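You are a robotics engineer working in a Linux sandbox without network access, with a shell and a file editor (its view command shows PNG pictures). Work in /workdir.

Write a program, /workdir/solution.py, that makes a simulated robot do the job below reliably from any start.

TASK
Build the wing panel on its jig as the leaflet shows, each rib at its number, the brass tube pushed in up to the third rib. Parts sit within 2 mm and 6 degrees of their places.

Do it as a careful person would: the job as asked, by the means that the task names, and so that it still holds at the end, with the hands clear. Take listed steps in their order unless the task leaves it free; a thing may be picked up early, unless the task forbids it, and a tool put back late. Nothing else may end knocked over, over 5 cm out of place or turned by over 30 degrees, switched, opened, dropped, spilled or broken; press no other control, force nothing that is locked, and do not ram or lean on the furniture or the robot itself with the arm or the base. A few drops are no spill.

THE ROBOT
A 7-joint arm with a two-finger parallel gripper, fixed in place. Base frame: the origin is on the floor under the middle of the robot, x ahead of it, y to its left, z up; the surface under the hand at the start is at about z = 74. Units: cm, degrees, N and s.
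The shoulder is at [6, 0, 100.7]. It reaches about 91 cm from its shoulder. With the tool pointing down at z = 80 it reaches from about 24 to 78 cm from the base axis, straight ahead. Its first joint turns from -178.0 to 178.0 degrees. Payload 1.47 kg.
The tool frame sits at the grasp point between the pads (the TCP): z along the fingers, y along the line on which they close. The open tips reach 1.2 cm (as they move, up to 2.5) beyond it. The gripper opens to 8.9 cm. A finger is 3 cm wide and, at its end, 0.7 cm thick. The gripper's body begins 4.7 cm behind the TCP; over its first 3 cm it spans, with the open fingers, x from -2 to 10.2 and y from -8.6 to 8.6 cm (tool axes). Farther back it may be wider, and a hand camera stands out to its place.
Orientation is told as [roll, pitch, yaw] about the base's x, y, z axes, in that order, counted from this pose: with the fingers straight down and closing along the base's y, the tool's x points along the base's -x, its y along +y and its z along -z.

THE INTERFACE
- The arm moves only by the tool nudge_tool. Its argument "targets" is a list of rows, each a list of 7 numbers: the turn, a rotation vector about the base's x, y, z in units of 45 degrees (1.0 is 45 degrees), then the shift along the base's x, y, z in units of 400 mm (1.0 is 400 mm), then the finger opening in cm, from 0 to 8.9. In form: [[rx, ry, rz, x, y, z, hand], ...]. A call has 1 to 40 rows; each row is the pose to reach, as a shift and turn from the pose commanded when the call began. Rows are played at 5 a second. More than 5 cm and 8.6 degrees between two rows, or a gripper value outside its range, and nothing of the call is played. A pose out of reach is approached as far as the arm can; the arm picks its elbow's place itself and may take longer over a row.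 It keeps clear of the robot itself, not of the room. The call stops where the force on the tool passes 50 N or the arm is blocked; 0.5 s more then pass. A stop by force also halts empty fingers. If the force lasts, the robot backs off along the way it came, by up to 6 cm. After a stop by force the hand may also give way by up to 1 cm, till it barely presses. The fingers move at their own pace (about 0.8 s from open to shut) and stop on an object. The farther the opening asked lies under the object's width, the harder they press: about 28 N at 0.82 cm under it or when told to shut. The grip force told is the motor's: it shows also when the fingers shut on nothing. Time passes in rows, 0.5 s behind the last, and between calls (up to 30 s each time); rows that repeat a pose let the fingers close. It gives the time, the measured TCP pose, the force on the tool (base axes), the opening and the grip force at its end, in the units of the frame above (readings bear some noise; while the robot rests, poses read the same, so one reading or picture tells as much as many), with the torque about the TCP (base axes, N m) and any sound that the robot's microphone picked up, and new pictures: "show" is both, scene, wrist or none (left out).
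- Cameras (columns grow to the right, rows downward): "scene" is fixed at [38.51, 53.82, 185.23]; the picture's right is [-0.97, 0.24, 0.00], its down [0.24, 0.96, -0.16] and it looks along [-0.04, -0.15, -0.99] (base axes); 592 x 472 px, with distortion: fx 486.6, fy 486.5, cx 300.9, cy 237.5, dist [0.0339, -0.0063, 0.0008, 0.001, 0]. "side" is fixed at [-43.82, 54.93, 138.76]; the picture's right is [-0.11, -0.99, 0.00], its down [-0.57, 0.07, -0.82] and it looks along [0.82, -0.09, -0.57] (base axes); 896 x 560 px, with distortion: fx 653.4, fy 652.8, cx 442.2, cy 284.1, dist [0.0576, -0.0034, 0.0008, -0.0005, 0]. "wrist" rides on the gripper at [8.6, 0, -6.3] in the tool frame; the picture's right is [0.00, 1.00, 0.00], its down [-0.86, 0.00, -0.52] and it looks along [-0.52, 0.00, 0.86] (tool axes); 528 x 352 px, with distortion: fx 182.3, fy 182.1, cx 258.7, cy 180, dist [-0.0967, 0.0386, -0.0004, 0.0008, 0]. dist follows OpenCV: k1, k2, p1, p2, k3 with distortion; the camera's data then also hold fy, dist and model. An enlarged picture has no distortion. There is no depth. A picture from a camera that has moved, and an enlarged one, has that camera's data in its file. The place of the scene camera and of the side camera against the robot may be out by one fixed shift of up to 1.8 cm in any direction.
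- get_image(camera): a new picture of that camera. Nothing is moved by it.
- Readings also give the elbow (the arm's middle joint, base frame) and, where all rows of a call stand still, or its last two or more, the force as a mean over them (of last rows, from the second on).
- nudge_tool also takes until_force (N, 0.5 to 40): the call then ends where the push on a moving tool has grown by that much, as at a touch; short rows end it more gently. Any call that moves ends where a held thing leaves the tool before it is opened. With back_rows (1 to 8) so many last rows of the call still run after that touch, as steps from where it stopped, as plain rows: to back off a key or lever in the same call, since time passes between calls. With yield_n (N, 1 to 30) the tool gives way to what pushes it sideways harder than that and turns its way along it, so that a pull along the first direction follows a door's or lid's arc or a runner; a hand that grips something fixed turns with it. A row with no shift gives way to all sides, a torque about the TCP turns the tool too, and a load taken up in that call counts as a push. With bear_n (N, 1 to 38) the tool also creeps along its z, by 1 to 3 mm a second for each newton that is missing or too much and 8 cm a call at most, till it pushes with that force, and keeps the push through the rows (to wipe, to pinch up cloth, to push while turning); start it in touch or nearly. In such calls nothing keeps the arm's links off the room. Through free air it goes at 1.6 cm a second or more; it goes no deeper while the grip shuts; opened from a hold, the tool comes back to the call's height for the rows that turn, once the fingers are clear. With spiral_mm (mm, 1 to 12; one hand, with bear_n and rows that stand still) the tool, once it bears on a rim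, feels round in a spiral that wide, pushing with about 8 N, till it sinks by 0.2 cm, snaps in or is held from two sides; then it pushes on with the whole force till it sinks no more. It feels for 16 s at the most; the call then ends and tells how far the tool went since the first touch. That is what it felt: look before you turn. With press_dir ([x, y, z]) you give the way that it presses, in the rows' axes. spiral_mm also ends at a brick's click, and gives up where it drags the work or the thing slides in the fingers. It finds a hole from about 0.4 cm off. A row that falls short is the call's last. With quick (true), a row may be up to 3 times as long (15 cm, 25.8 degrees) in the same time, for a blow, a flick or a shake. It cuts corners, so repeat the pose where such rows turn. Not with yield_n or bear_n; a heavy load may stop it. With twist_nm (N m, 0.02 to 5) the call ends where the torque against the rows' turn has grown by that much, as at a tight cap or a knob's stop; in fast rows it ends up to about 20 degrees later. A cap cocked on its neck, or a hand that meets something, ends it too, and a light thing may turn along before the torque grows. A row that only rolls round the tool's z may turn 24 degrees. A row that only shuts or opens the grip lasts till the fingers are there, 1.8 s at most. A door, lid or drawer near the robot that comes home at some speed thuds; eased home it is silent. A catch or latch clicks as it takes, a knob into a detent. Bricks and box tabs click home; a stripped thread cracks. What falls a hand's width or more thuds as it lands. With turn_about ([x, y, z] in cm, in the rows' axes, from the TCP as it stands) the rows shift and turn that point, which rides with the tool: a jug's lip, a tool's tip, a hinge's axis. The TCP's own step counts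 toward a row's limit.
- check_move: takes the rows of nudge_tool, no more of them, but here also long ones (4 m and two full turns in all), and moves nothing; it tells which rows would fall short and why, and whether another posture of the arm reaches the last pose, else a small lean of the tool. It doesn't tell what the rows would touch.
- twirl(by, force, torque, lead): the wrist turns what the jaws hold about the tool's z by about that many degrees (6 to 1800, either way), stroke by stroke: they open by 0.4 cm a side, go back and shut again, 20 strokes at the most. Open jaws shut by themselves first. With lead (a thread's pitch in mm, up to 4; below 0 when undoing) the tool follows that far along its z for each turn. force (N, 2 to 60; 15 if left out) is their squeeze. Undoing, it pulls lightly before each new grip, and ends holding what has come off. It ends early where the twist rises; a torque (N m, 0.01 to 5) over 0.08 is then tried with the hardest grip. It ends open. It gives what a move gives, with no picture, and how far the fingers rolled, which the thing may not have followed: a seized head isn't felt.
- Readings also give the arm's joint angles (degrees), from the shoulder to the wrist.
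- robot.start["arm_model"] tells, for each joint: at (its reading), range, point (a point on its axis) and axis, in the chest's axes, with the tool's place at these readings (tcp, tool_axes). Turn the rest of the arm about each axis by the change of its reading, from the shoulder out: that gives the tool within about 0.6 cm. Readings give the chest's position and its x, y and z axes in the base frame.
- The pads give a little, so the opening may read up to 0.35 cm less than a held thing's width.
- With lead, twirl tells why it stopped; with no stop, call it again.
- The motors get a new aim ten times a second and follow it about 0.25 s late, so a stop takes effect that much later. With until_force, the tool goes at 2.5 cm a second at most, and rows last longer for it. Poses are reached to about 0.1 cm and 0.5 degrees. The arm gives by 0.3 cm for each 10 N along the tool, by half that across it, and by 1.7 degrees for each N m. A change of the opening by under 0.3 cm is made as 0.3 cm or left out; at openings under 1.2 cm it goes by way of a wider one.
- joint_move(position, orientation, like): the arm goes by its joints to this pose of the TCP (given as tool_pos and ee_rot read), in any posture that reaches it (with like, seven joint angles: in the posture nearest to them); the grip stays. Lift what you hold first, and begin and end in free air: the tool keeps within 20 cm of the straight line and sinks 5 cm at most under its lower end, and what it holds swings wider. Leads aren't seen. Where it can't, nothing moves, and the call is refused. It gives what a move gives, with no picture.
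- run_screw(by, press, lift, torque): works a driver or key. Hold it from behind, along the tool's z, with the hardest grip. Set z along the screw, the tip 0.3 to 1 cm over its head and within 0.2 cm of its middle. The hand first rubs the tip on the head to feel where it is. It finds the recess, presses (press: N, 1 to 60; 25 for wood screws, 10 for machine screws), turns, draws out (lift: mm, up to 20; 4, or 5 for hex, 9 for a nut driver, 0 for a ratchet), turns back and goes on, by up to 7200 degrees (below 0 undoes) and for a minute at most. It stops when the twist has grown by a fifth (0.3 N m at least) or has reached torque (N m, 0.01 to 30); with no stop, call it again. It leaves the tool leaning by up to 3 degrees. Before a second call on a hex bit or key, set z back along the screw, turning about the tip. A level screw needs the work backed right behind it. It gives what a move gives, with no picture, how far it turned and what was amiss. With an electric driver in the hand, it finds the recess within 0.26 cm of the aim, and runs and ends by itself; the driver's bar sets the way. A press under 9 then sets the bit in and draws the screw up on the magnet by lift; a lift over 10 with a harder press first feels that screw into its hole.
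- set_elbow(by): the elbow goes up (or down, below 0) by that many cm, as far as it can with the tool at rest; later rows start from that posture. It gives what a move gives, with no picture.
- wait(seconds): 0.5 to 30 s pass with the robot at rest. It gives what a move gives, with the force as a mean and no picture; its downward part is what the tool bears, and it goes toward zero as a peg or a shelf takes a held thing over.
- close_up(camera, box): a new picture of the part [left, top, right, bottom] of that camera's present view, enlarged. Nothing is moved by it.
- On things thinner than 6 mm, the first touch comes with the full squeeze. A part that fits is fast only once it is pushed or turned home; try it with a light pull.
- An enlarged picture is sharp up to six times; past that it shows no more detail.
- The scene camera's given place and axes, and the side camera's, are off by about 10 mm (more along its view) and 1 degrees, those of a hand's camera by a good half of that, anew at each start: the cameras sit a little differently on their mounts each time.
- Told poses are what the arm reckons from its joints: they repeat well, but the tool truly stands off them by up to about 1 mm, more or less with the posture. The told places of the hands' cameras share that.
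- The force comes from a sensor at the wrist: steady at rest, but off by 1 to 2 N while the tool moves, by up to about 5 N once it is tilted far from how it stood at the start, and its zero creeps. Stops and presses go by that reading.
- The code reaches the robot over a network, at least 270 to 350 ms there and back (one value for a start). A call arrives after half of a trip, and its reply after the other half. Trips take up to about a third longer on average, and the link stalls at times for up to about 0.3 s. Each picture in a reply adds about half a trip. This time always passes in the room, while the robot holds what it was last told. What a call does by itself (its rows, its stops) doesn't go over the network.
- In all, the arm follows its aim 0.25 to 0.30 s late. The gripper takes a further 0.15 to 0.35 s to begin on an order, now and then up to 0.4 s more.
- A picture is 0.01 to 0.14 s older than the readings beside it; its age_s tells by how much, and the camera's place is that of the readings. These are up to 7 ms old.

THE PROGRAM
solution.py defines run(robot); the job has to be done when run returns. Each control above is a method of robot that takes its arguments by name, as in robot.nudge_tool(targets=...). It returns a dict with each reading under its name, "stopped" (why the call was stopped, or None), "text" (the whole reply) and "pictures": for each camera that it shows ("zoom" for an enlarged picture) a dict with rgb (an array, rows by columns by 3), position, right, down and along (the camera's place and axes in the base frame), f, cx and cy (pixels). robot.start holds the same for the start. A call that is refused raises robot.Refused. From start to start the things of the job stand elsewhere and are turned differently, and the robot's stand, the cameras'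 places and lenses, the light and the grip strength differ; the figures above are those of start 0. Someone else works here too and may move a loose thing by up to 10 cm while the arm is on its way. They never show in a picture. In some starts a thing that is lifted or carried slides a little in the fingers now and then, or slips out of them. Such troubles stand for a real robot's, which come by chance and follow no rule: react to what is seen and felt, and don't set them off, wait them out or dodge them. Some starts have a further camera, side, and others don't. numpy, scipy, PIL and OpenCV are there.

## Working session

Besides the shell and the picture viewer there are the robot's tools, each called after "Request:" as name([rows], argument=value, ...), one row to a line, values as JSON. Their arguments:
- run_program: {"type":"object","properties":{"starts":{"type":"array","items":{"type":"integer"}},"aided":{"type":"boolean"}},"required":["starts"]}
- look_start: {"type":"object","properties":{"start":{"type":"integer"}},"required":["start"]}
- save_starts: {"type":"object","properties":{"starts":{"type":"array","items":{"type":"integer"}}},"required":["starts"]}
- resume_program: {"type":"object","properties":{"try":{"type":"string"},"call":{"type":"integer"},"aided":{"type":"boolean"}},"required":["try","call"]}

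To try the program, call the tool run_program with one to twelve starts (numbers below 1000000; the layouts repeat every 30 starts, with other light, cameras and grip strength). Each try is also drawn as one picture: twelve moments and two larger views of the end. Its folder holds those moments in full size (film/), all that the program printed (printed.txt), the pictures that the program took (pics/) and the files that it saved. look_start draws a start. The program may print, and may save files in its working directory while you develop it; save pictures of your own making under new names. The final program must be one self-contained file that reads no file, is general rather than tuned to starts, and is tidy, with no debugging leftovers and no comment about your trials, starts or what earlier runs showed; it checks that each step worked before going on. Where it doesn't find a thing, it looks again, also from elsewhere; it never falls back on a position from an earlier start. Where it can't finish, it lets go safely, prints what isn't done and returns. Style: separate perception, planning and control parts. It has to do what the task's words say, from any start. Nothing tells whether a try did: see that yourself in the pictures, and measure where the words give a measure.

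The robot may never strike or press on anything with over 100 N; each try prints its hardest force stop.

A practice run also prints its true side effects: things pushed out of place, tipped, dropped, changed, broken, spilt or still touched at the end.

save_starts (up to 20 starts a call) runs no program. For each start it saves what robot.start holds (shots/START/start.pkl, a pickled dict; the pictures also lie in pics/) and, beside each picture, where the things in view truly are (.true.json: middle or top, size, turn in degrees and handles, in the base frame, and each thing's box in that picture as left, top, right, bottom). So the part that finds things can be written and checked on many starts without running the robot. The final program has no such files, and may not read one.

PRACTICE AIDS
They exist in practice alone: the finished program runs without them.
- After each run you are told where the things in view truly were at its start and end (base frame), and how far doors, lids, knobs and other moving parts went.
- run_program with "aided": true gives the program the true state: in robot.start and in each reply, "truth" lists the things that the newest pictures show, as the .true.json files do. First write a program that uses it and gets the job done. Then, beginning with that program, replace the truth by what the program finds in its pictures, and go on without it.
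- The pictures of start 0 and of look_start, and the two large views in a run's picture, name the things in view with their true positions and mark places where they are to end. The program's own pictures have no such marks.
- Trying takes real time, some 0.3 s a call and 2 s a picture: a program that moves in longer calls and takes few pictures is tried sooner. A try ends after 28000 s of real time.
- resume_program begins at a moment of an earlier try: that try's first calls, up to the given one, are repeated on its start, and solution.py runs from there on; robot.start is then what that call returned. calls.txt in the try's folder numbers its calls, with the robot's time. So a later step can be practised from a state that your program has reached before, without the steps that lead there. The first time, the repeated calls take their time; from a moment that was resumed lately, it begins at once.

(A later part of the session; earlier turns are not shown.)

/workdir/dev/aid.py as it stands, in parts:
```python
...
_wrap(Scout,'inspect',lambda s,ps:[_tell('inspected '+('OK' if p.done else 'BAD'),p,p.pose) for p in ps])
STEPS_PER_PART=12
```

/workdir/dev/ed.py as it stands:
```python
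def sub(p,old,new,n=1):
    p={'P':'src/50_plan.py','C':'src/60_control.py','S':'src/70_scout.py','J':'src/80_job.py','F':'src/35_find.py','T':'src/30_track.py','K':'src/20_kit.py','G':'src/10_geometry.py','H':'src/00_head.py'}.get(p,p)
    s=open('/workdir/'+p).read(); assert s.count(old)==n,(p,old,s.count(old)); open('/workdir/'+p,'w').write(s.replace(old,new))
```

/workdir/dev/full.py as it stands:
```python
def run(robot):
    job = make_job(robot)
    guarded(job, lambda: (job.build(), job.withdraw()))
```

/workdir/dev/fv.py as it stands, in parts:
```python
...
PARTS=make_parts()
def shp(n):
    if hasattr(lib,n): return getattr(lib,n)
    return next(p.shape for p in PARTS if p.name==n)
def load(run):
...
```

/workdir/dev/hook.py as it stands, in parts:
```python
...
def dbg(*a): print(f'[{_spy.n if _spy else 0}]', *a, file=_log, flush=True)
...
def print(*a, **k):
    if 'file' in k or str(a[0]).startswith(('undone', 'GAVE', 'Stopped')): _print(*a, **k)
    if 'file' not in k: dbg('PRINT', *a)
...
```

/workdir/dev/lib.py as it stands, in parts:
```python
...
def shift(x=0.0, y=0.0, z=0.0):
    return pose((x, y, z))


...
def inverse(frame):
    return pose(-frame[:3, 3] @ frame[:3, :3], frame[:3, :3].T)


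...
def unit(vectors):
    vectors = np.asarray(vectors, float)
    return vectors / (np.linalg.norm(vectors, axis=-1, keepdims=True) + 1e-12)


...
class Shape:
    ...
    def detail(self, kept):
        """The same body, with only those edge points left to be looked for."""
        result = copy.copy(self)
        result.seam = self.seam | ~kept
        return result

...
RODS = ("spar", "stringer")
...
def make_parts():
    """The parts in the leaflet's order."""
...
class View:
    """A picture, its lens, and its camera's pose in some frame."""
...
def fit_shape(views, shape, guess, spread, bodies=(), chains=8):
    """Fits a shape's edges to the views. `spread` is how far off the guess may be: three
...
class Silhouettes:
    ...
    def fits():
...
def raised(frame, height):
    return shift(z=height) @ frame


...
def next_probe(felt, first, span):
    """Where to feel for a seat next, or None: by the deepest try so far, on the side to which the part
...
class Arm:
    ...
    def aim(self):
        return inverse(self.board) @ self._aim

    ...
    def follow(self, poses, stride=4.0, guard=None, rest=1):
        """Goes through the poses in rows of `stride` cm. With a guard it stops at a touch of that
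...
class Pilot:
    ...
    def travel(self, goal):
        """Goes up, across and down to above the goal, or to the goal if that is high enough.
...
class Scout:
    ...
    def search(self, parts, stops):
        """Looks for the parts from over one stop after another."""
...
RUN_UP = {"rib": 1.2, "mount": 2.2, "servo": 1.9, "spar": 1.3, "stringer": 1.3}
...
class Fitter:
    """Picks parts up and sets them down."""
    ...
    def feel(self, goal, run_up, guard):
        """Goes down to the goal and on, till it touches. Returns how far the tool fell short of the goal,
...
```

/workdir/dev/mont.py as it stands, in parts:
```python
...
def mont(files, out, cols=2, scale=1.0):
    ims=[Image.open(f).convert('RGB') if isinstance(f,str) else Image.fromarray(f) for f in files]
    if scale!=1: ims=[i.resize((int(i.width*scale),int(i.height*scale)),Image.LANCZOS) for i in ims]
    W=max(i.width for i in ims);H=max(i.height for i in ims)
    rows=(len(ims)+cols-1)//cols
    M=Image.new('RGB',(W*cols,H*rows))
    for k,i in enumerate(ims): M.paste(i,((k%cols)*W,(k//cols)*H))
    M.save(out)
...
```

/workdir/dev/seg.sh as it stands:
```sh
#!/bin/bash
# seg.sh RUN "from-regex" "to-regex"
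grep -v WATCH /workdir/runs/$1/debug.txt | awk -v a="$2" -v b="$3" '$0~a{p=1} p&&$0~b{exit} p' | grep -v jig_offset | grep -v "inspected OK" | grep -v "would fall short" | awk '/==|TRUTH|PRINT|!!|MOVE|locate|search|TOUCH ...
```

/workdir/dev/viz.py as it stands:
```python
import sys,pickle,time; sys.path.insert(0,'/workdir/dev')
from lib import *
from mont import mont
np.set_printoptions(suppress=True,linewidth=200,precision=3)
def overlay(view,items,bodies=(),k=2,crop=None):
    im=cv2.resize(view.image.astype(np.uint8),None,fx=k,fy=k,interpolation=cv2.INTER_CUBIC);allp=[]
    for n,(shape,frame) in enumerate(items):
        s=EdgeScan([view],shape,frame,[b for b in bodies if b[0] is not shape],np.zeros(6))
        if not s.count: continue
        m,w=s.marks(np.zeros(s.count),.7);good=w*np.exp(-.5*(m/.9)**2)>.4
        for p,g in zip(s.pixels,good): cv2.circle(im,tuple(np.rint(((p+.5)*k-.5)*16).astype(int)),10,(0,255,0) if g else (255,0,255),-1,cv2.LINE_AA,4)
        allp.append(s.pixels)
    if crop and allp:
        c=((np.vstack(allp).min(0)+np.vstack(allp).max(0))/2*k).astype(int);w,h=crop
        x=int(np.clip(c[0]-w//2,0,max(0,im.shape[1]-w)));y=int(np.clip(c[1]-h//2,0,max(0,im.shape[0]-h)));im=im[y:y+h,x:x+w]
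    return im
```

```bash
cd /workdir
python3 - <<'E'
import glob,re
import numpy as np
for f in sorted(glob.glob('/workdir/runs/0[12]*/debug.txt')):
    n=0
    for l in open(f):
        m=re.search(r'TRUTH in hand (.*?) \[(.*?)\] (tilt \d+)',l)
        if m:
            n+=1; d=np.array(m.group(2).split(),float)
            if np.abs(d).max()>.27 or int(m.group(3)[5:]) in range(3,170): print(f.split('/')[3],l.split()[0],m.group(1),d,m.group(3))
    k=sum('left the tool' in l for l in open(f))
    if n: print(f.split('/')[3],n,'carries',k,'slips')
E
```

```text
014_start1 [102] rib W1 [-0.09 -0.16 -1.35] tilt 0
014_start1 [109] rib W1 [-0.11 -0.42 -1.39] tilt 1
014_start1 [116] rib W1 [-0.16 -0.44 -1.35] tilt 0
014_start1 [708] joiner tube [-0.29 -0.08  0.17] tilt 15
014_start1 [733] joiner tube [-0.21 -0.08  0.2 ] tilt 15
014_start1 36 carries 0 slips
014_start2 [412] servo [ 0.03  0.08 -0.06] tilt 92
014_start2 [625] joiner tube [-0.17 -0.    0.23] tilt 15
014_start2 21 carries 0 slips
014_start3 [534] joiner tube [-0.16 -0.05  0.12] tilt 15
014_start3 19 carries 0 slips
014_start6 [114] rib W1 [-0.12 -0.37 -0.18] tilt 1
014_start6 [121] rib W1 [-0.14 -0.52 -0.35] tilt 1
014_start6 [126] rib W1 [-0.15 -0.6  -0.37] tilt 0
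014_start6 [132] rib W1 [-0.1  -0.73 -0.52] tilt 1
014_start6 [139] rib W1 [-0.56 -1.1  -0.63] tilt 1
014_start6 [143] rib W1 [-0.14 -0.93 -0.59] tilt 2
014_start6 [150] rib W1 [-0.09 -0.73 -0.49] tilt 2
014_start6 [157] rib W1 [-0.04 -0.68 -0.35] tilt 1
014_start6 [164] rib W1 [-0.14 -0.4  -0.17] tilt 1
014_start6 [191] rib W1 [-0.1  -0.45 -0.24] tilt 0
014_start6 [198] rib W1 [-0.15 -0.54 -0.3 ] tilt 1
014_start6 [205] rib W1 [-0.08 -0.48 -0.27] tilt 1
014_start6 [212] rib W1 [-0.1  -0.45 -0.29] tilt 1
014_start6 [219] rib W1 [-0.12 -0.46 -0.24] tilt 1
014_start6 [226] rib W1 [-0.1  -0.52 -0.27] tilt 1
014_start6 [231] rib W1 [-0.09 -0.47 -0.25] tilt 1
014_start6 [240] rib W1 [-0.18 -0.52 -0.23] tilt 1
014_start6 [247] rib W1 [-0.15 -0.54 -0.32] tilt 1
014_start6 [274] rib W1 [-0.15 -0.5  -0.3 ] tilt 0
014_start6 [281] rib W1 [-0.13 -0.53 -0.23] tilt 1
014_start6 [288] rib W1 [-0.11 -0.39 -0.29] tilt 0
014_start6 [295] rib W1 [-0.06 -0.48 -0.26] tilt 0
014_start6 [302] rib W1 [-0.19 -0.52 -0.25] tilt 1
014_start6 [309] rib W1 [-0.11 -0.51 -0.26] tilt 1
014_start6 [315] rib W1 [-0.1  -0.46 -0.27] tilt 1
014_start6 [324] rib W1 [-0.16 -0.5  -0.27] tilt 0
014_start6 [350] rib W1 [-0.09 -0.56 -0.31] tilt 0
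014_start6 [357] rib W1 [-0.17 -0.54 -0.3 ] tilt 0
014_start6 [364] rib W1 [-0.09 -0.51 -0.23] tilt 1
014_start6 [371] rib W1 [-0.16 -0.53 -0.28] tilt 1
014_start6 [378] rib W1 [-0.12 -0.52 -0.27] tilt 0
014_start6 [385] rib W1 [-0.09 -0.53 -0.26] tilt 0
014_start6 [392] rib W1 [-0.16 -0.54 -0.27] tilt 1
014_start6 [401] rib W1 [-0.17 -0.58 -0.28] tilt 0
014_start6 [428] rib W1 [-0.11 -0.56 -0.29] tilt 0
014_start6 [435] rib W1 [-0.12 -0.55 -0.26] tilt 1
014_start6 [442] rib W1 [-0.09 -0.37 -0.2 ] tilt 0
014_start6 [447] rib W1 [-0.11 -0.39 -0.18] tilt 0
014_start6 [454] rib W1 [-0.14 -0.44 -0.21] tilt 0
014_start6 [460] rib W1 [-0.15 -0.38 -0.21] tilt 0
014_start6 [465] rib W1 [-0.21 -0.4  -0.19] tilt 0
014_start6 [474] rib W1 [-0.21 -0.46 -0.2 ] tilt 0
014_start6 [500] rib W1 [-0.13 -0.5  -0.19] tilt 0
014_start6 [505] rib W1 [-0.14 -0.74 -0.41] tilt 0
014_start6 [511] rib W1 [-0.2  -0.99 -0.53] tilt 0
014_start6 [518] rib W1 [-0.12 -1.11 -0.58] tilt 0
014_start6 [525] rib W1 [-0.16 -1.19 -0.71] tilt 2
014_start6 [532] rib W1 [-0.1  -1.24 -0.68] tilt 2
014_start6 [539] rib W1 [-0.16 -1.37 -0.84] tilt 1
014_start6 [548] rib W1 [-0.17 -1.43 -0.79] tilt 3
014_start6 [555] rib W1 [-0.2  -1.01 -0.57] tilt 0
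014_start6 [562] rib W1 [-0.17 -1.   -0.56] tilt 1
014_start6 [569] rib W1 [-0.11 -0.69 -0.45] tilt 1
014_start6 [576] rib W1 [-0.14 -0.7  -0.46] tilt 1
014_start6 [583] rib W1 [-0.15 -0.71 -0.43] tilt 2
014_start6 [590] rib W1 [-0.08 -0.69 -0.47] tilt 1
014_start6 59 carries 0 slips
014_start8 2 carries 1 slips
014_start9 [481] servo [-0.11  0.1  -0.06] tilt 3
014_start9 [617] joiner tube [ 0.03 -0.01  0.07] tilt 15
014_start9 21 carries 0 slips
015_start0 [136] rib W2 [0.   0.04 0.42] tilt 4
015_start0 [652] joiner tube [-0.02  0.   -0.01] tilt 15
015_start0 15 carries 0 slips
015_start3 [425] servo [-0.08 -0.09  0.01] tilt 4
015_start3 [558] joiner tube [-0.18 -0.06  0.09] tilt 16
015_start3 15 carries 0 slips
016_start3 [558] joiner tube [-0.18 -0.03  0.08] tilt 16
016_start3 1 carries 0 slips
017_start3 [558] joiner tube [-0.14 -0.08  0.11] tilt 15
017_start3 [562] joiner tube [-0.21 -0.04  0.18] tilt 15
017_start3 [565] joiner tube [-0.17 -0.09  0.18] tilt 15
017_start3 [569] joiner tube [-0.24 -0.1   0.13] tilt 15
017_start3 [573] joiner tube [-0.21 -0.06  0.13] tilt 14
017_start3 5 carries 0 slips
020_start30 [210] rib W2 [0.05 0.01 0.37] tilt 3
020_start30 [1046] rear stringer [0.28 0.03 0.35] tilt 43
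020_start30 [1148] rear stringer [0.33 0.   0.07] tilt 1
020_start30 18 carries 3 slips
020_start31 17 carries 0 slips
020_start32 [358] rib W7 [ 0.02 -0.2  -0.27] tilt 3
020_start32 9 carries 1 slips
020_start33 11 carries 0 slips
020_start34 [688] rear stringer [-0.5  -0.04  0.37] tilt 0
020_start34 [804] rear stringer [0.08 0.04 0.41] tilt 0
020_start34 17 carries 0 slips
020_start35 17 carries 1 slips
023_start60 [101] lower spar [-0.29 -0.04  0.13] tilt 0
023_start60 [236] rib W2 [-0.06 -0.1   0.48] tilt 3
023_start60 13 carries 0 slips
023_start61 [138] lower spar [ 0.   -0.03  0.52] tilt 42
023_start61 [1030] upper spar [-0.73  0.01  0.63] tilt 0
023_start61 17 carries 0 slips
023_start62 5 carries 1 slips
023_start63 [156] lower spar [0.02 0.03 0.08] tilt 90
023_start63 1 carries 1 slips
023_start64 [632] rib W5 [ 0.02 -0.   -1.11] tilt 0
023_start64 [1179] rib W6 [ 0.04  0.12 -0.89] tilt 1
023_start64 [2434] front stringer [-0.36 -0.02 -0.  ] tilt 0
023_start64 24 carries 1 slips
023_start66 9 carries 0 slips
023_start68 8 carries 1 slips
023_start69 [1305] servo [-0.1   0.03 -0.01] tilt 3
023_start69 19 carries 1 slips
```

```bash
cd /workdir && sed -n 1,400p runs/014_start1/debug.txt | awk '/^\[(9[0-9]|10[0-9]|11[0-9])\]/' | sed -E 's/ +/ /g' | cut -c1-170 | head -30; echo; awk '/^\[(9[0-9]|10[0-9]|11[0-9]|12[0-2])\]/' runs/014_start6/debug.txt | sed -E 's/ +/ /g' | cut -c1-170 | head -20; grep -n -A22 "def measure_hold\|def sight_in_hand\|def align" dev/src_014/*.py | cut -d- -f3- | head -60
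```

```text
[96] fit#17 learn_hold rib W1 d [ 0.12 -0. -0. 0. 0.05 -0.04] m 0.74 182
[96] fit#18 learn_hold ? d [ 0. -0.06 0.06 -0. -0. -0. ] m 0.31 16
[96] TRUTH gripped rib W1 [-0.08 -0.15 0.01] tilt 0 yaw -45.0 ft [76.1, 78.5] at [30.8 6. 1.9]
[100] fit#19 jig_offset JIG d [ 0. -0.02 0.01 0. 0. 0.03] m 0.84 754
[102] fit#20 follow_slide ? d [ 0. -0. 0. 0. -0. -0.] m 0.15 14
[102] fit#21 follow_slide ? d [ 0. 0.01 0.43 0.44 -0. -0. ] m 0.52 14
[102] TRUTH in hand rib W1 [-0.09 -0.16 -1.35] tilt 0 yaw -45.0 ft [81.8, 84.3] at [-15.8 7.1 7.6]
[103] move ok at [-15.96 6.09 6.86] togo [ 0.09 -0.04 -0.77] f [ 0.7 -2.3 12.4] w 0.28
[104] move ok at [-15.99 6.19 6.64] togo [ 0.12 -0.14 -0.55] f [ 1.7 -4.7 20.3] w 0.28
[105] move ok at [-15.96 6.23 6.57] togo [ 0.09 -0.19 -0.48] f [ 1. -3.7 25.6] w 0.32
[106] move TOUCH at [-16.02 6.32 6.61] togo [ 0.15 -0.28 -2.72] f [ 0.3 -1.1 3.3] w 0.28
[107] move ok at [-15.99 6.29 6.61] togo [ 0.12 -0.24 -0.52] f [-1.1 2.9 7.9] w 0.28
[109] fit#22 follow_slide ? d [ 0. 0. -0. 0. 0. -0.] m 0.22 14
[109] fit#23 follow_slide ? d [ 0. 0.19 0.39 0.77 -0. -0. ] m 0.57 14
[109] TRUTH in hand rib W1 [-0.11 -0.42 -1.39] tilt 1 yaw -45.0 ft [78.8, 81.2] at [-16. 7.2 4.6]
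[110] move ok at [-15.94 6.26 6.6 ] togo [ 0.08 -0.52 -0.93] f [-0.4 4.4 12.8] w 0.28
[111] move ok at [-15.96 6.16 6.58] togo [ 0.09 -0.42 -0.91] f [-1.5 9.3 22.4] w 0.32
[112] move ok at [-15.94 6.12 6.57] togo [ 0.08 -0.38 -0.9 ] f [-0. 9.6 33.7] w 0.28
[113] move TOUCH at [-16.03 6.15 6.6 ] togo [ 0.16 -0.4 -3.13] f [-0.1 -0.5 1.8] w 0.28
[114] move ok at [-16.01 6.12 6.59] togo [ 0.15 -0.38 -0.92] f [-1.7 4.5 11.8] w 0.28
[116] fit#24 follow_slide ? d [-0. -0. 0. -0. -0. 0.] m 0.38 14
[116] fit#25 follow_slide ? d [-0. -0.01 0.01 -0.53 0. 0. ] m 0.62 14
[116] TRUTH in hand rib W1 [-0.16 -0.44 -1.35] tilt 0 yaw -45.0 ft [78.8, 81.2] at [-16.1 7. 4.6]
[117] move ok at [-16.01 6.1 6.59] togo [ 0.14 -0.08 -0.91] f [ 0.9 -4.1 15. ] w 0.28
[118] move ok at [-16. 6.15 6.58] togo [ 0.13 -0.13 -0.9 ] f [ 0.9 -7.1 26.3] w 0.28
[119] move ok at [-16.03 6.19 6.57] togo [ 0.16 -0.17 -0.89] f [ 2.6 -10.5 39.1] w 0.32

[91] fit#15 fit_widening rib W1 d [ 0.03 0.11 -0.03 -0.02 0.02 -0.01] m 0.8 232
[91] TRUTH sighted rib W1 [-0.01 -0.29 0.12] tilt 0 yaw -45.0 ft [76.1, 78.5] at [30.7 5.8 1.9]
[101] fit#16 learn_hold rib W1 d [ 0.13 -0. -0. 0. 0.06 -0.08] m 0.72 184
[101] fit#17 learn_hold ? d [-0. -0.1 0.01 -0. -0. 0. ] m 0.23 16
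[101] TRUTH gripped rib W1 [-0.09 -0.12 0.12] tilt 0 yaw -45.0 ft [76.1, 78.5] at [30.8 5.8 1.9]
[105] fit#18 jig_offset JIG d [ 0.01 0.01 0. -0. 0.01 -0. ] m 0.84 768
[107] fit#19 follow_slide ? d [ 0. 0. 0. 0.01 -0. 0. ] m 0.52 11
[107] fit#20 follow_slide ? d [ 0. 0.01 0.2 -1.4 -0. 0. ] m 0.75 11
[107] TRUTH in hand rib W1 [-0.08 -0.13 -0.04] tilt 0 yaw -45.0 ft [82.8, 85.2] at [-15.8 7.2 8.6]
[111] move TOUCH at [-15.74 6.1 5.56] togo [-0.13 -0.05 -1.32] f [ 2.2 -0.8 -1. ] w 0.29
[114] fit#21 follow_slide ? d [-0. -0. 0. -0.02 0. 0. ] m 0.46 11
[114] fit#22 follow_slide ? d [ 0. 0.16 0.1 0.19 0. -0. ] m 0.93 11
[114] TRUTH in hand rib W1 [-0.12 -0.37 -0.18] tilt 1 yaw -45.0 ft [79.1, 81.8] at [-16.1 7.1 5. ]
[118] move TOUCH at [-15.8 5.82 5.97] togo [-0.08 -0.06 -1.84] f [-0.1 -0.4 1.2] w 0.29
[121] fit#23 follow_slide ? d [ 0. 0. -0. -0.01 0. 0. ] m 0.44 11
[121] fit#24 follow_slide ? d [ 0. 0.25 0.16 0.62 0. -0. ] m 0.85 11
[121] TRUTH in hand rib W1 [-0.14 -0.52 -0.35] tilt 1 yaw -45.0 ft [78.9, 81.5] at [-15.9 6.8 4.8]
```

```bash
cd /workdir && python3 - <<'E'
import sys; sys.path.insert(0,'dev')
from fv import *
get=load('014_start1'); ims=[]
for k in (17,18,19,20):
    d=pickle.load(open('runs/014_start1/fits.pkl','rb'))[k]; print(k,[ (v['vid'],v['size']) for v in d['views']])
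    for v in d['views']:
        p=f"runs/014_start1/views/{v['vid']}"; im=cv2.imread(p+'.png') if os.path.exists(p+'.png') else np.load(p+'.npy')
        ims.append(im.astype(np.uint8))
mont(ims,'v/m.png',3)
E
```

```text
17 [(23, array([528, 354])), (24, array([528, 354]))]
18 [(23, array([528, 354])), (24, array([528, 354]))]
19 [(25, array([528, 352]))]
20 [(26, array([528, 354])), (27, array([528, 354]))]
```

View /workdir/v/m.png

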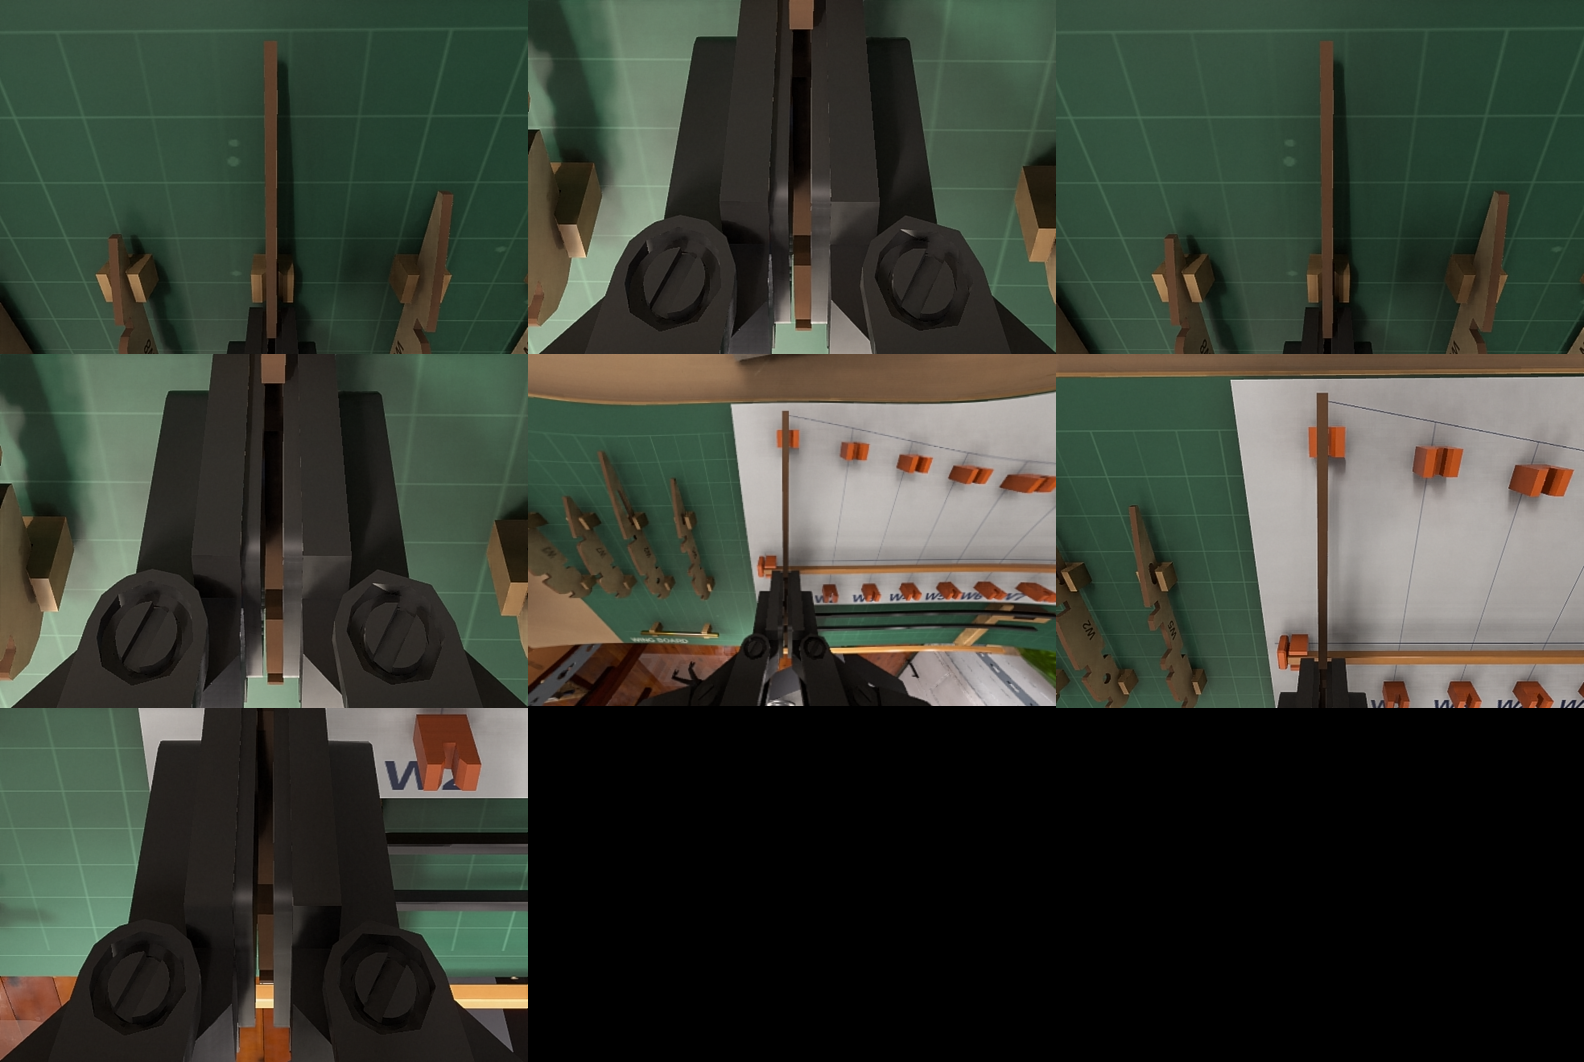

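```bash
cd /workdir && cat > dev/u10.py <<'E'
import sys; sys.path.insert(0,'/workdir/dev')
from fv import *
import re,glob
np.set_printoptions(precision=2,suppress=True)
def data():
    for run in ('014_start1','014_start2','014_start3','014_start6','014_start9','015_start0','015_start3'):
        get=load(run); L=open(f'/workdir/runs/{run}/debug.txt').read().split('\n'); seen={}
        for i,l in enumerate(L):
            m=re.search(r'TRUTH in hand (.*?) \[(.*?)\] tilt (\d+)',l)
            if not m: continue
            ks=[int(re.search(r'fit#(\d+)',x).group(1)) for x in L[max(0,i-4):i] if 'follow_slide' in x]
            if not ks: continue
            name=m.group(1); seen[name]=seen.get(name,0)+1
            if seen[name]>1: continue
            d=pickle.load(open(f'/workdir/runs/{run}/fits.pkl','rb'))
            if ks[0]>=len(d): continue
            d=d[ks[0]]; vs=[]
            for x in d['views']:
                v=View.__new__(View); v.__dict__.update(x); p=f"/workdir/runs/{run}/views/{x['vid']}"; v.image=(cv2.imread(p+'.png') if os.path.exists(p+'.png') else np.load(p+'.npy')).astype(np.float32)
                v.screens=[(shp(s),f) for s,f in x['screens']]; v.centre=v.centre-.5; vs.append(v)
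            yield run,next(p for p in PARTS if p.name==name),vs,d['guess'],np.array(m.group(2).split(),float)
if __name__=='__main__':
    for run,part,vs,guess,true in data():
        if part.kind=='tube': continue
        across=np.abs((inverse(vs[0].tool)@guess)[1,:3])>.7
        sp=np.r_[np.where(across,.06,.08),np.where(across,.5,.1)]
        if part.kind in RODS: sp[0]=0
        fs=[fit_shape(vs,part.shape,raised(guess,-d),sp,chains=2) for d in np.arange(0,1.7,.2)]
        print(run[2:],part.name[:9],true,' '.join('%2d'%(100*f.match) for f in fs))
E
time python3 dev/u10.py
```

```text
4_start1 rib W1 [-0.09 -0.16 -1.35] 58 70 66 75 75 66 68 68 67
4_start1 rib W2 [-0.14  0.06  0.03] 75 73 66 62 67 66 66 64 66
4_start1 rib W3 [-0.13  0.02  0.05] 76 72 71 69 62 59 69 62 61
4_start1 rib W4 [-0.09 -0.01  0.06] 66 63 59 57 57 57 50 46 46
4_start1 rib W5 [-0.16 -0.05  0.08] 64 60 52 45 46 47 43 44 49
4_start1 rib W6 [-0.16  0.03  0.14] 67 65 52 52 46 47 42 35 36
4_start1 rib W7 [-0.19  0.    0.05] 67 64 56 51 50 40 37 33 31
4_start1 rib W8 [-0.05  0.01  0.09] 66 62 50 43 36 37 36 41 28
4_start1 servo mou [ 0.08 -0.18  0.  ] 60 60 26 26 26 24 21 12 15
4_start1 servo [ 0.13 -0.1   0.06] 56 53 27 28 25 23 28 29 30
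4_start2 rib W1 [0.1  0.07 0.24] 56 55 51 49 49 48 46 46 46
4_start2 rib W2 [-0.05  0.07  0.09] 53 50 49 47 46 46 44 43 44
4_start2 rib W3 [-0.08  0.02  0.12] 59 56 54 52 48 49 47 43 44
4_start2 rib W4 [-0.01  0.07  0.04] 51 48 44 39 37 40 40 40 37
4_start2 rib W5 [0.02 0.04 0.14] 52 46 45 42 39 38 38 37 32
4_start2 rib W6 [0.01 0.04 0.05] 49 45 43 36 33 32 35 35 34
4_start2 rib W7 [-0.12  0.04  0.11] 51 52 41 35 36 35 31 31 30
4_start2 rib W8 [ 0.02 -0.    0.06] 48 41 37 32 35 29 27 25 25
4_start2 servo mou [-0.07  0.04  0.1 ] 67 67 46 36 37 35 28 25 28
4_start2 servo [ 0.03  0.08 -0.06] 47 45 19 13 15 14 13 14 13
4_start3 rib W1 [-0.01 -0.17 -0.02] 71 65 60 64 63 59 62 61 63
4_start3 rib W2 [-0.    0.03  0.06] 64 62 57 54 59 59 59 60 61
4_start3 rib W3 [-0.09  0.01  0.04] 68 67 64 63 61 60 55 60 56
4_start3 rib W4 [ 0.03 -0.01  0.03] 62 59 55 55 52 53 50 51 50
4_start3 rib W5 [-0.05 -0.    0.01] 61 57 56 54 52 51 50 48 49
4_start3 rib W6 [ 0.03 -0.03  0.03] 62 54 54 52 51 48 50 45 41
4_start3 rib W7 [-0.08  0.03 -0.02] 55 51 51 49 48 49 49 45 45
4_start3 rib W8 [ 0.01 -0.06 -0.08] 57 52 46 44 41 44 43 42 41
4_start3 servo mou [-0.16 -0.07  0.1 ] 60 61 57 34 29 20 15 19 18
4_start3 servo [ 0.02 -0.15 -0.03] 39 35 25 27 29 28 31 30 29
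4_start6 rib W1 [-0.08 -0.13 -0.04] 76 66 72 72 66 67 67 69 69
4_start9 rib W1 [0.07 0.03 0.08] 63 60 57 52 53 53 54 51 50
4_start9 rib W2 [-0.03 -0.05  0.15] 65 58 52 55 55 52 51 50 47
4_start9 rib W3 [-0.05 -0.08  0.07] 67 60 61 58 56 54 52 50 49
4_start9 rib W4 [ 0.1  -0.01  0.15] 58 47 48 46 40 44 42 42 42
4_start9 rib W5 [-0.01  0.04  0.08] 51 50 43 41 41 38 38 38 35
4_start9 rib W6 [ 0.07 -0.01  0.02] 57 50 49 45 42 40 39 37 35
4_start9 rib W7 [ 0.06 -0.02  0.09] 59 55 51 52 42 39 40 40 36
4_start9 rib W8 [ 0.02 -0.05  0.1 ] 54 48 42 41 41 44 46 43 43
4_start9 servo mou [ 0.05  0.07 -0.02] 73 73 34 32 26 27 24 21 19
4_start9 servo [-0.11  0.1  -0.06] 45 42 32 29 29 30 29 29 28
real	0m12.736s
user	0m12.831s
sys	0m0.092s
```

```bash
cd /workdir && cat > dev/u11.py <<'E'
from u10 import *
ims=[]
for run,part,vs,guess,true in data():
    if part.kind!='rib': continue
    normal=(inverse(vs[0].tool)@guess)[1,:3]; across=np.abs(normal)>.7
    sp=np.r_[np.where(across,.03,.04),np.where(across,.3,0)]
    sh=part.shape.detail(np.abs(unit(part.shape.strides)@normal)>.7)
    fs=[fit_shape(vs,sh,raised(guess,-d),sp,chains=2) for d in np.arange(-.8,1.7,.2)]
    print(run[2:],part.name[4:],' '.join('%2d'%(100*f.match) for f in fs),fs[4].count)
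    if run=='014_start1' and part.name in('rib W1','rib W2'):
        ims+=[overlay(vs[1],[(part.shape,raised(guess,-d))],[],2,(200,0,330,354)) for d in ((0,.7,1.0) if part.name=='rib W1' else (0,))]
mont(ims,'v/m.png',4)
E
python3 dev/u11.py
```

```text
4_start1 W1 20 46 19 10  5 15  7 15 35  9  5  4 11 16Traceback (most recent call last):
  File "/workdir/dev/u11.py", line 11, in <module>
    ims+=[overlay(vs[1],[(part.shape,raised(guess,-d))],[],2,(200,0,330,354)) for d in ((0,.7,1.0) if part.name=='rib W1' else (0,))]
          ~~~~~~~^^^^^^^^^^^^^^^^^^^^^^^^^^^^^^^^^^^^^^^^^^^^^^^^^^^^^^^^^^^^
  File "/workdir/dev/viz.py", line 14, in overlay
    c=((np.vstack(allp).min(0)+np.vstack(allp).max(0))/2*k).astype(int);w,h=crop
                                                                        ^^^
ValueError: too many values to unpack (expected 2)
```

View /workdir/v/m.png

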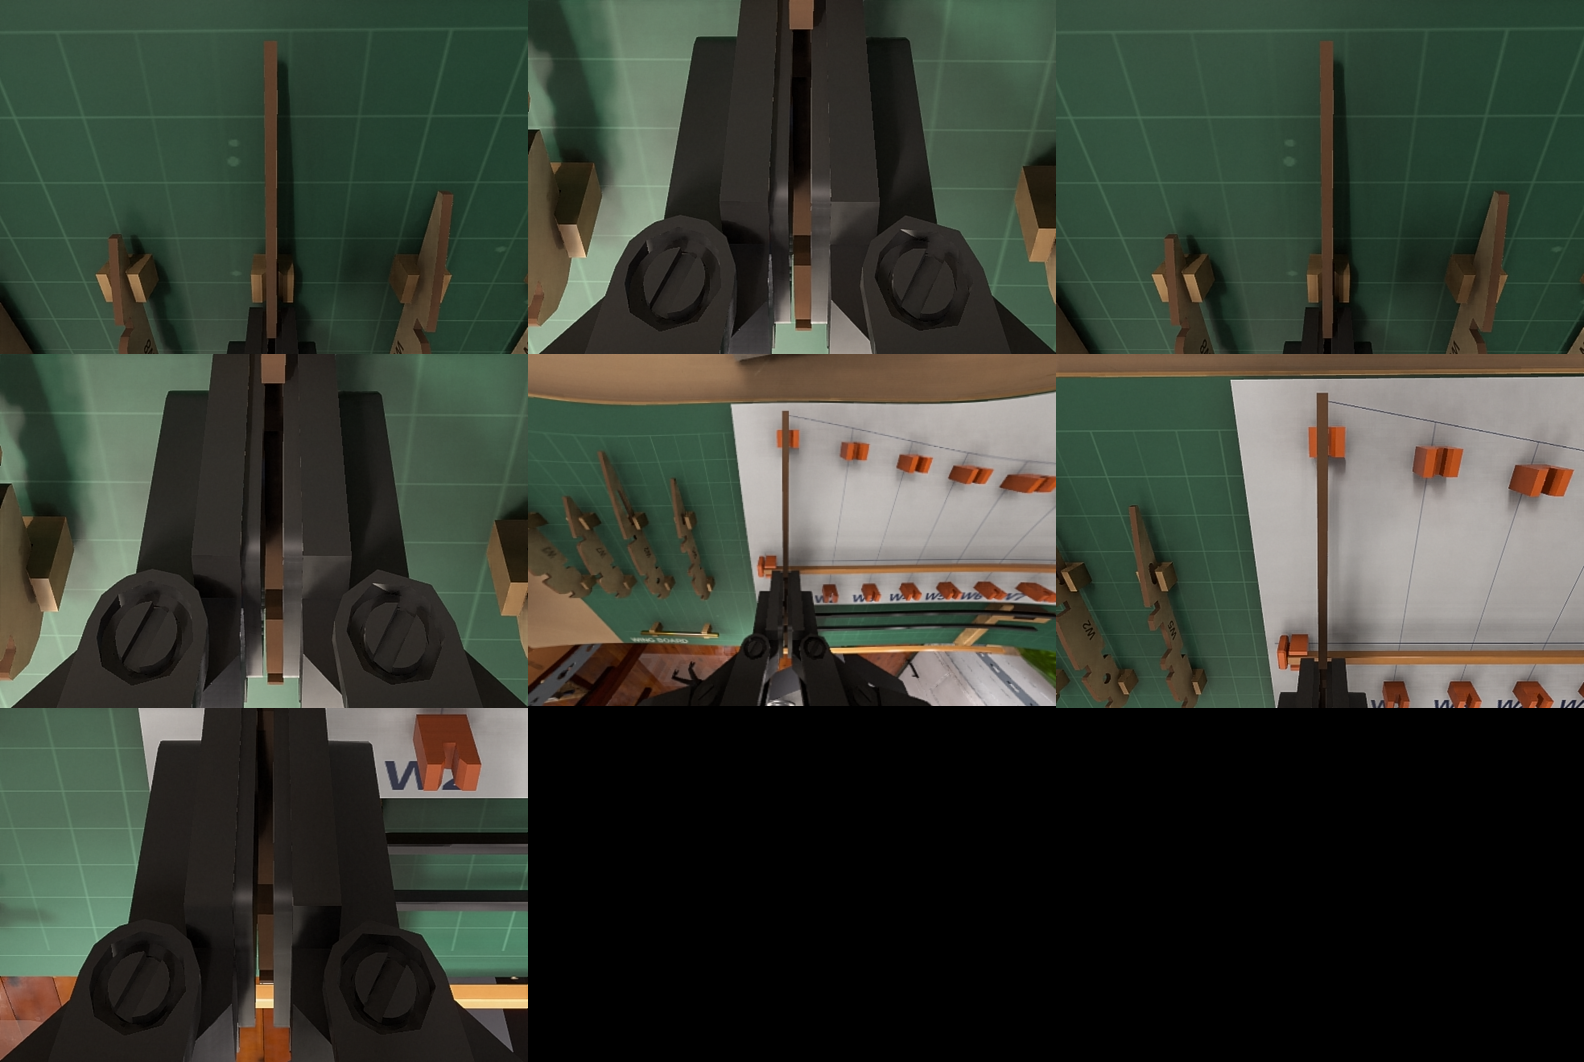

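```bash
cd /workdir && sed -i 's/(200,0,330,354)/(200,700)/' dev/u11.py && python3 dev/u11.py
```

```text
4_start1 W1 20 46 19 10  5 15  7 15 35  9  5  4 11 16
4_start1 W2 38 19 24 26 54 14 14 15 33 16 15 16 15 16
4_start1 W3 23  5  8  9 50 22 17  3 12  3  5  3 12 16
4_start1 W4 14  6 10 19 41 15  9 10 20 13  6  8 23 22
4_start1 W5 18  7 20 20 41 13  2 15 18  4 15  4 31 22
4_start1 W6 17  2 14 14 46  5 12  2  9  3 12  4  4 18
4_start1 W7  0 17 13 11 48 14 24  8  3  4 19  4  8 18
4_start1 W8 17  4  3 13 48  2 21  5  9 16  2  6  1 16
4_start2 W1  5  5  8 30 48 21  7 18  8  7 10  5 16 16
4_start2 W2  5  9 11 25 32 26 23 31  7 22  9  4 13 18
4_start2 W3 13  8 12 30 28 32 36 18  8  8 10  4 11 16
4_start2 W4  4  2  7 19 26 30 18 12  7 24 10  3  5 24
4_start2 W5  8  7 21 27 35 19 22 21  4 13  8  4  7 22
4_start2 W6  4  0 19 31 37 14  9 18 11 13 18  3 14 20
4_start2 W7 17  2 13 17 26 22 13  6  5 17 17 14  5 18
4_start2 W8  3 17 19 21 32 15 10 15  8  2 13  3  6 18
4_start3 W1  6 24 14 22 46 35 19 16 19  3  9 14  4 18
4_start3 W2  5  5 11 37 51 25 17 17 15 17 31 19 18 18
4_start3 W3 16 11  2  7 36 21 22 15  6  6  4  6  4 16
4_start3 W4 10 14 27 29 38 14  3  2  5  2  9 11  2 24
4_start3 W5  7  5 20 19 29 25 12  8  9  8 15  4 12 24
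4_start3 W6  1 24 16  9 48 18  4  8  2  5 12 16 11 20
4_start3 W7  4 26 21 14 31 20  4 11  6 10  6  9 14 20
4_start3 W8  1 18 23  4 44 15  7  2  4  3  5 15  5 18
4_start6 W1 22 38 11 26 21 17  5 22 13 21  6  5 15 16
4_start9 W1 12  2 14 32 42 28 21 24 19 14  6  9  5 13
4_start9 W2 43 39 32 34 48 33 20  8 38 11  9 13 13 15
4_start9 W3 17 10  8 35 45 10 17 24 29 11  5 18 20 17
4_start9 W4 12  8  6 18 29 12 22 15 13 19  7  5 14 19
4_start9 W5 11  5  7  3 28 17 24 13 10 12  8 17  6 19
4_start9 W6  8 10 20 10 39  9 21  4  2 28 10 14  5 15
4_start9 W7  8 10 24 33 26 16 23 18 13 20  6 20 13 14
4_start9 W8 10  7 16  9 43 19 28  9 19  1  4  9  9 13
```

View /workdir/v/m.png

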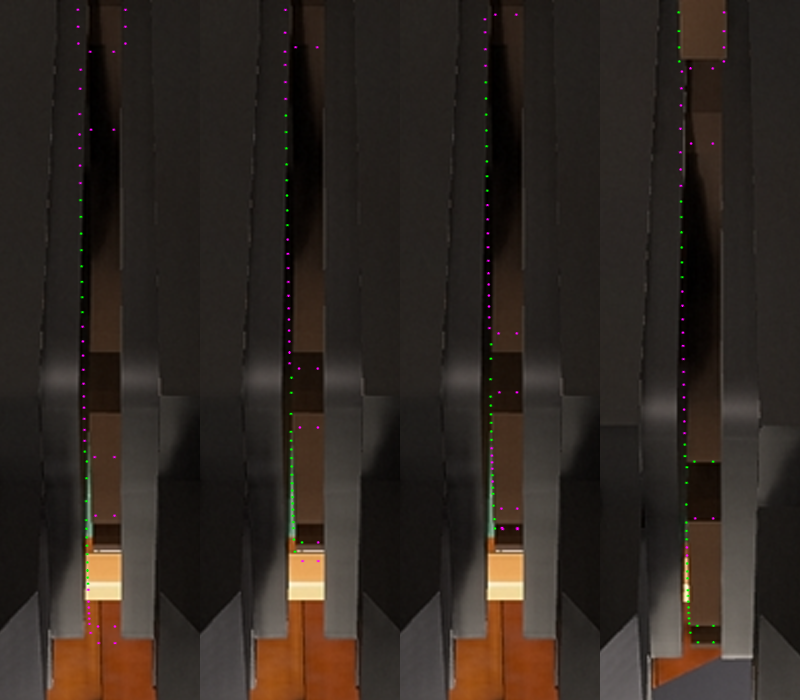

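```bash
cd /workdir/dev && python3 - <<'E'
from ed import sub
sub('J','''MOST_PROBES = 18
''','''MOST_SLIDE = 1.1        # a part may have slid down this far in the fingers
MOST_PROBES = 18
''')
sub('J','''    def feel_into(self, place, run_up, guard, first, span):
        """Lowers the held part to the place, trying beside it where it doesn't go in. Returns
        how far beside it the place was found, or None."""
        felt = []
        while len(felt) < MOST_PROBES and (probe := next_probe(felt, first, span)) is not None:
            goal = shift(*probe) @ place @ inverse(self.pilot.hold)
            short, push = self.feel(goal, run_up, guard)
            if short < 0.33:
                return probe + 0.03 * np.clip(push, -2, 2)
            felt.append((probe, short, push))
            self.arm.follow([raised(goal, run_up)], 0.6, rest=0)
        return None
''','''    def is_slotted(self, guard):
        """Whether the held part, lifted a little, meets a wall on both sides. If so it is in its slot,
        though higher than reckoned since it has slid in the fingers, and it is set down again."""
        arm, lifted = self.arm, raised(self.arm.aim, 0.25)
        arm.follow([lifted], rest=0)
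        if any(arm.follow([lifted @ shift(y=side)], 0.07, guard=3) for side in (0.35, -0.35)):
            return False
        arm.follow([lifted], 0.1, rest=0)
        arm.follow([raised(lifted, -1)], 0.15, guard=guard)
        return True

    def feel_into(self, place, run_up, guard, first, span):
        """Lowers the held part to the place, trying beside it where it doesn't go in. Returns
        how far beside it the place was found, or None."""
        felt, height = [], run_up + MOST_SLIDE
        while len(felt) < MOST_PROBES and (probe := next_probe(felt, first, span)) is not None:
            goal = shift(*probe) @ place @ inverse(self.pilot.hold)
            short, push = self.feel(goal, height, guard)
            is_deepest = all(short < other - 0.15 for _, other, _ in felt)
            if short < 0.33 or (is_deepest and self.is_slotted(guard)):
                return probe + 0.03 * np.clip(push, -2, 2)
            felt.append((probe, short, push))
            height = max(run_up, 0.6 + max(other for _, other, _ in felt))
            self.arm.follow([raised(goal, height)], 0.6, rest=0)
        return None
''')
sub('J','''        pilot.travel(raised(target, RUN_UP[part.kind]) @ inverse(pilot.hold))
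''','''        pilot.travel(raised(target, RUN_UP[part.kind] + MOST_SLIDE) @ inverse(pilot.hold))
''')
sub('J','''        self.pilot.travel(raised(goal, 1.5))
        if self.feel_into(target, 1.5, 4, np.zeros(2), (2, 0)) is None:
            self.feel(goal, 1.5, 4)
''','''        self.pilot.travel(raised(goal, 1.5 + MOST_SLIDE))
        if self.feel_into(target, 1.5, 4, np.zeros(2), (2, 0)) is None:
            self.feel(goal, self.arm.aim[2, 3] - goal[2, 3], 4)
''')
E
cd ..; cat >> dev/hook.py <<'E'
_sl0 = Fitter.is_slotted
def _slotted(s, g):
    r = _sl0(s, g); dbg('  SLOTTED', r); return r
Fitter.is_slotted = _slotted
E
sed -i 's/HOLE|BUTT/HOLE|SLOTTED|BUTT/' dev/seg.sh
cat > dev/slide.py <<'E'
# pretends that parts have slid in the fingers, by raising the believed hold
_start = int(_os.getcwd().split('start')[-1]); _rng = np.random.default_rng(_start)
_sl = {p.name: float(_rng.uniform(.4, 1.2)) for p in make_parts() if p.kind != 'tube'}
_se0 = Fitter.seat
def _seat(s, target):
    d = _sl.pop(s.pilot.held.name, 0); dbg('FORCED slide', round(d, 2))
    s.pilot.hold = inverse(s.arm.tool) @ raised(s.arm.tool @ s.pilot.hold, d)
    return _se0(s, target)
Fitter.seat = _seat
E
./build.sh dev/hook.py dev/aid.py dev/slide.py dev/full.py; python3 -c "import ast;ast.parse(open('solution.py').read())"; python3 -m pyflakes dev/lib.py 2>&1 | head; sed -i 's/^STEPS_PER_PART=12/STEPS_PER_PART=16/' dev/full.py; ./build.sh dev/hook.py dev/aid.py dev/slide.py dev/full.py
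```

```text
python3.13: No module named pyflakes
```

Request:
run_program(starts=[65,67], aided=true)

```text
start 65: the program ran to its end; ended at 2336 s after 1260 calls; force stops 0; side effects: none; picture: runs/024_start65/film.png
truly, at the start (base frame, cm): panel rib middle [48.5, 27.8, 77.3], turned -45.0 degrees; panel rib middle [4.8, 70.9, 77.3], turned -45.0 degrees; panel rib middle [-2.8, 78.0, 77.3], turned -45.0 degrees; panel rib middle [55.1, 19.6, 77.3], turned -45.0 degrees; panel rib middle [7.7, 66.4, 77.3], turned -45.0 degrees; panel rib middle [50.9, 22.8, 77.3], turned -45.0 degrees; panel rib middle [-0.2, 73.3, 77.3], turned -45.0 degrees; panel rib middle [43.0, 29.6, 77.3], turned -45.0 degrees; spruce spar middle [11.9, 34.5, 77.0], turned -45.0 degrees; spruce spar middle [14.1, 36.7, 77.0], turned -45.0 degrees; carbon stringer middle [16.3, 38.9, 76.9], turned -45.0 degrees; carbon stringer middle [18.4, 41.1, 76.9], turned -45.0 degrees; servo mount middle [42.8, 15.3, 76.0], turned -5.0 degrees; aileron servo middle [51.3, 10.4, 76.9], turned -9.0 degrees; joiner tube middle [-7.8, 60.1, 76.9], turned -45.0 degrees
truly, at the end (base frame, cm): panel rib middle [16.6, 61.5, 79.3], turned -45.0 degrees; panel rib middle [19.5, 58.1, 79.3], turned -45.0 degrees; panel rib middle [22.4, 54.6, 79.3], turned -45.0 degrees; panel rib middle [25.3, 51.1, 79.3], turned -45.0 degrees; panel rib middle [28.3, 47.7, 79.3], turned -45.0 degrees; panel rib middle [31.2, 44.2, 79.3], turned -45.0 degrees; panel rib middle [34.1, 40.8, 79.3], turned -45.0 degrees; panel rib middle [37.0, 37.4, 79.3], turned -45.0 degrees; spruce spar middle [25.0, 47.5, 80.2], turned -45.0 degrees; spruce spar middle [24.9, 47.6, 78.4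], turned -45.0 degrees; carbon stringer middle [22.6, 45.5, 79.8], turned -45.0 degrees; carbon stringer middle [27.9, 50.5, 79.3], turned -45.0 degrees; servo mount middle [26.4, 49.0, 79.0], turned -45.0 degrees; aileron servo middle [26.4, 49.1, 79.6], turned -45.0 degrees; joiner tube middle [14.6, 55.6, 79.1], turned -45.0 degrees; wing jig middle [27.2, 49.9, 77.1], turned -45.0 degrees
undone: []

start 67: the program ran to its end; ended at 1882 s after 1046 calls; force stops 0; side effects: none; picture: runs/024_start67/film.png
truly, at the start (base frame, cm): panel rib middle [59.1, 24.2, 77.3], turned -45.0 degrees; panel rib middle [15.5, 67.4, 77.3], turned -45.0 degrees; panel rib middle [7.8, 74.5, 77.3], turned -45.0 degrees; panel rib middle [65.7, 16.1, 77.3], turned -45.0 degrees; panel rib middle [18.3, 62.9, 77.3], turned -45.0 degrees; panel rib middle [61.5, 19.2, 77.3], turned -45.0 degrees; panel rib middle [10.5, 69.7, 77.3], turned -45.0 degrees; panel rib middle [53.6, 26.0, 77.3], turned -45.0 degrees; spruce spar middle [22.5, 31.0, 77.0], turned -45.0 degrees; spruce spar middle [24.7, 33.2, 77.0], turned -45.0 degrees; carbon stringer middle [26.9, 35.4, 76.9], turned -45.0 degrees; carbon stringer middle [29.1, 37.6, 76.9], turned -45.0 degrees; servo mount middle [44.0, 18.3, 76.0], turned -11.0 degrees; aileron servo middle [54.7, 31.7, 76.9], turned -122.0 degrees; joiner tube middle [2.8, 56.6, 76.9], turned -45.0 degrees; parts box middle [76.9, -25.8, 97.2], turned -132.0 degrees
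truly, at the end (base frame, cm): panel rib middle [27.2, 57.9, 79.3], turned -45.0 degrees; panel rib middle [30.1, 54.5, 79.3], turned -45.0 degrees; panel rib middle [33.0, 51.1, 79.3], turned -45.0 degrees; panel rib middle [35.9, 47.6, 79.3], turned -45.0 degrees; panel rib middle [38.8, 44.2, 79.3], turned -45.0 degrees; panel rib middle [41.8, 40.7, 79.3], turned -45.0 degrees; panel rib middle [44.7, 37.3, 79.3], turned -45.0 degrees; panel rib middle [47.6, 33.8, 79.3], turned -45.0 degrees; spruce spar middle [35.6, 43.9, 80.2], turned -45.0 degrees; spruce spar middle [35.5, 44.1, 78.4], turned -45.0 degrees; carbon stringer middle [33.4, 41.7, 79.8], turned -45.0 degrees; carbon stringer middle [38.5, 46.9, 79.3], turned -45.0 degrees; servo mount middle [37.0, 45.6, 79.0], turned -45.0 degrees; aileron servo middle [37.0, 45.6, 79.6], turned -45.0 degrees; joiner tube middle [25.2, 52.1, 79.1], turned -46.0 degrees; wing jig middle [37.8, 46.3, 77.1], turned -45.0 degrees
undone: []
```

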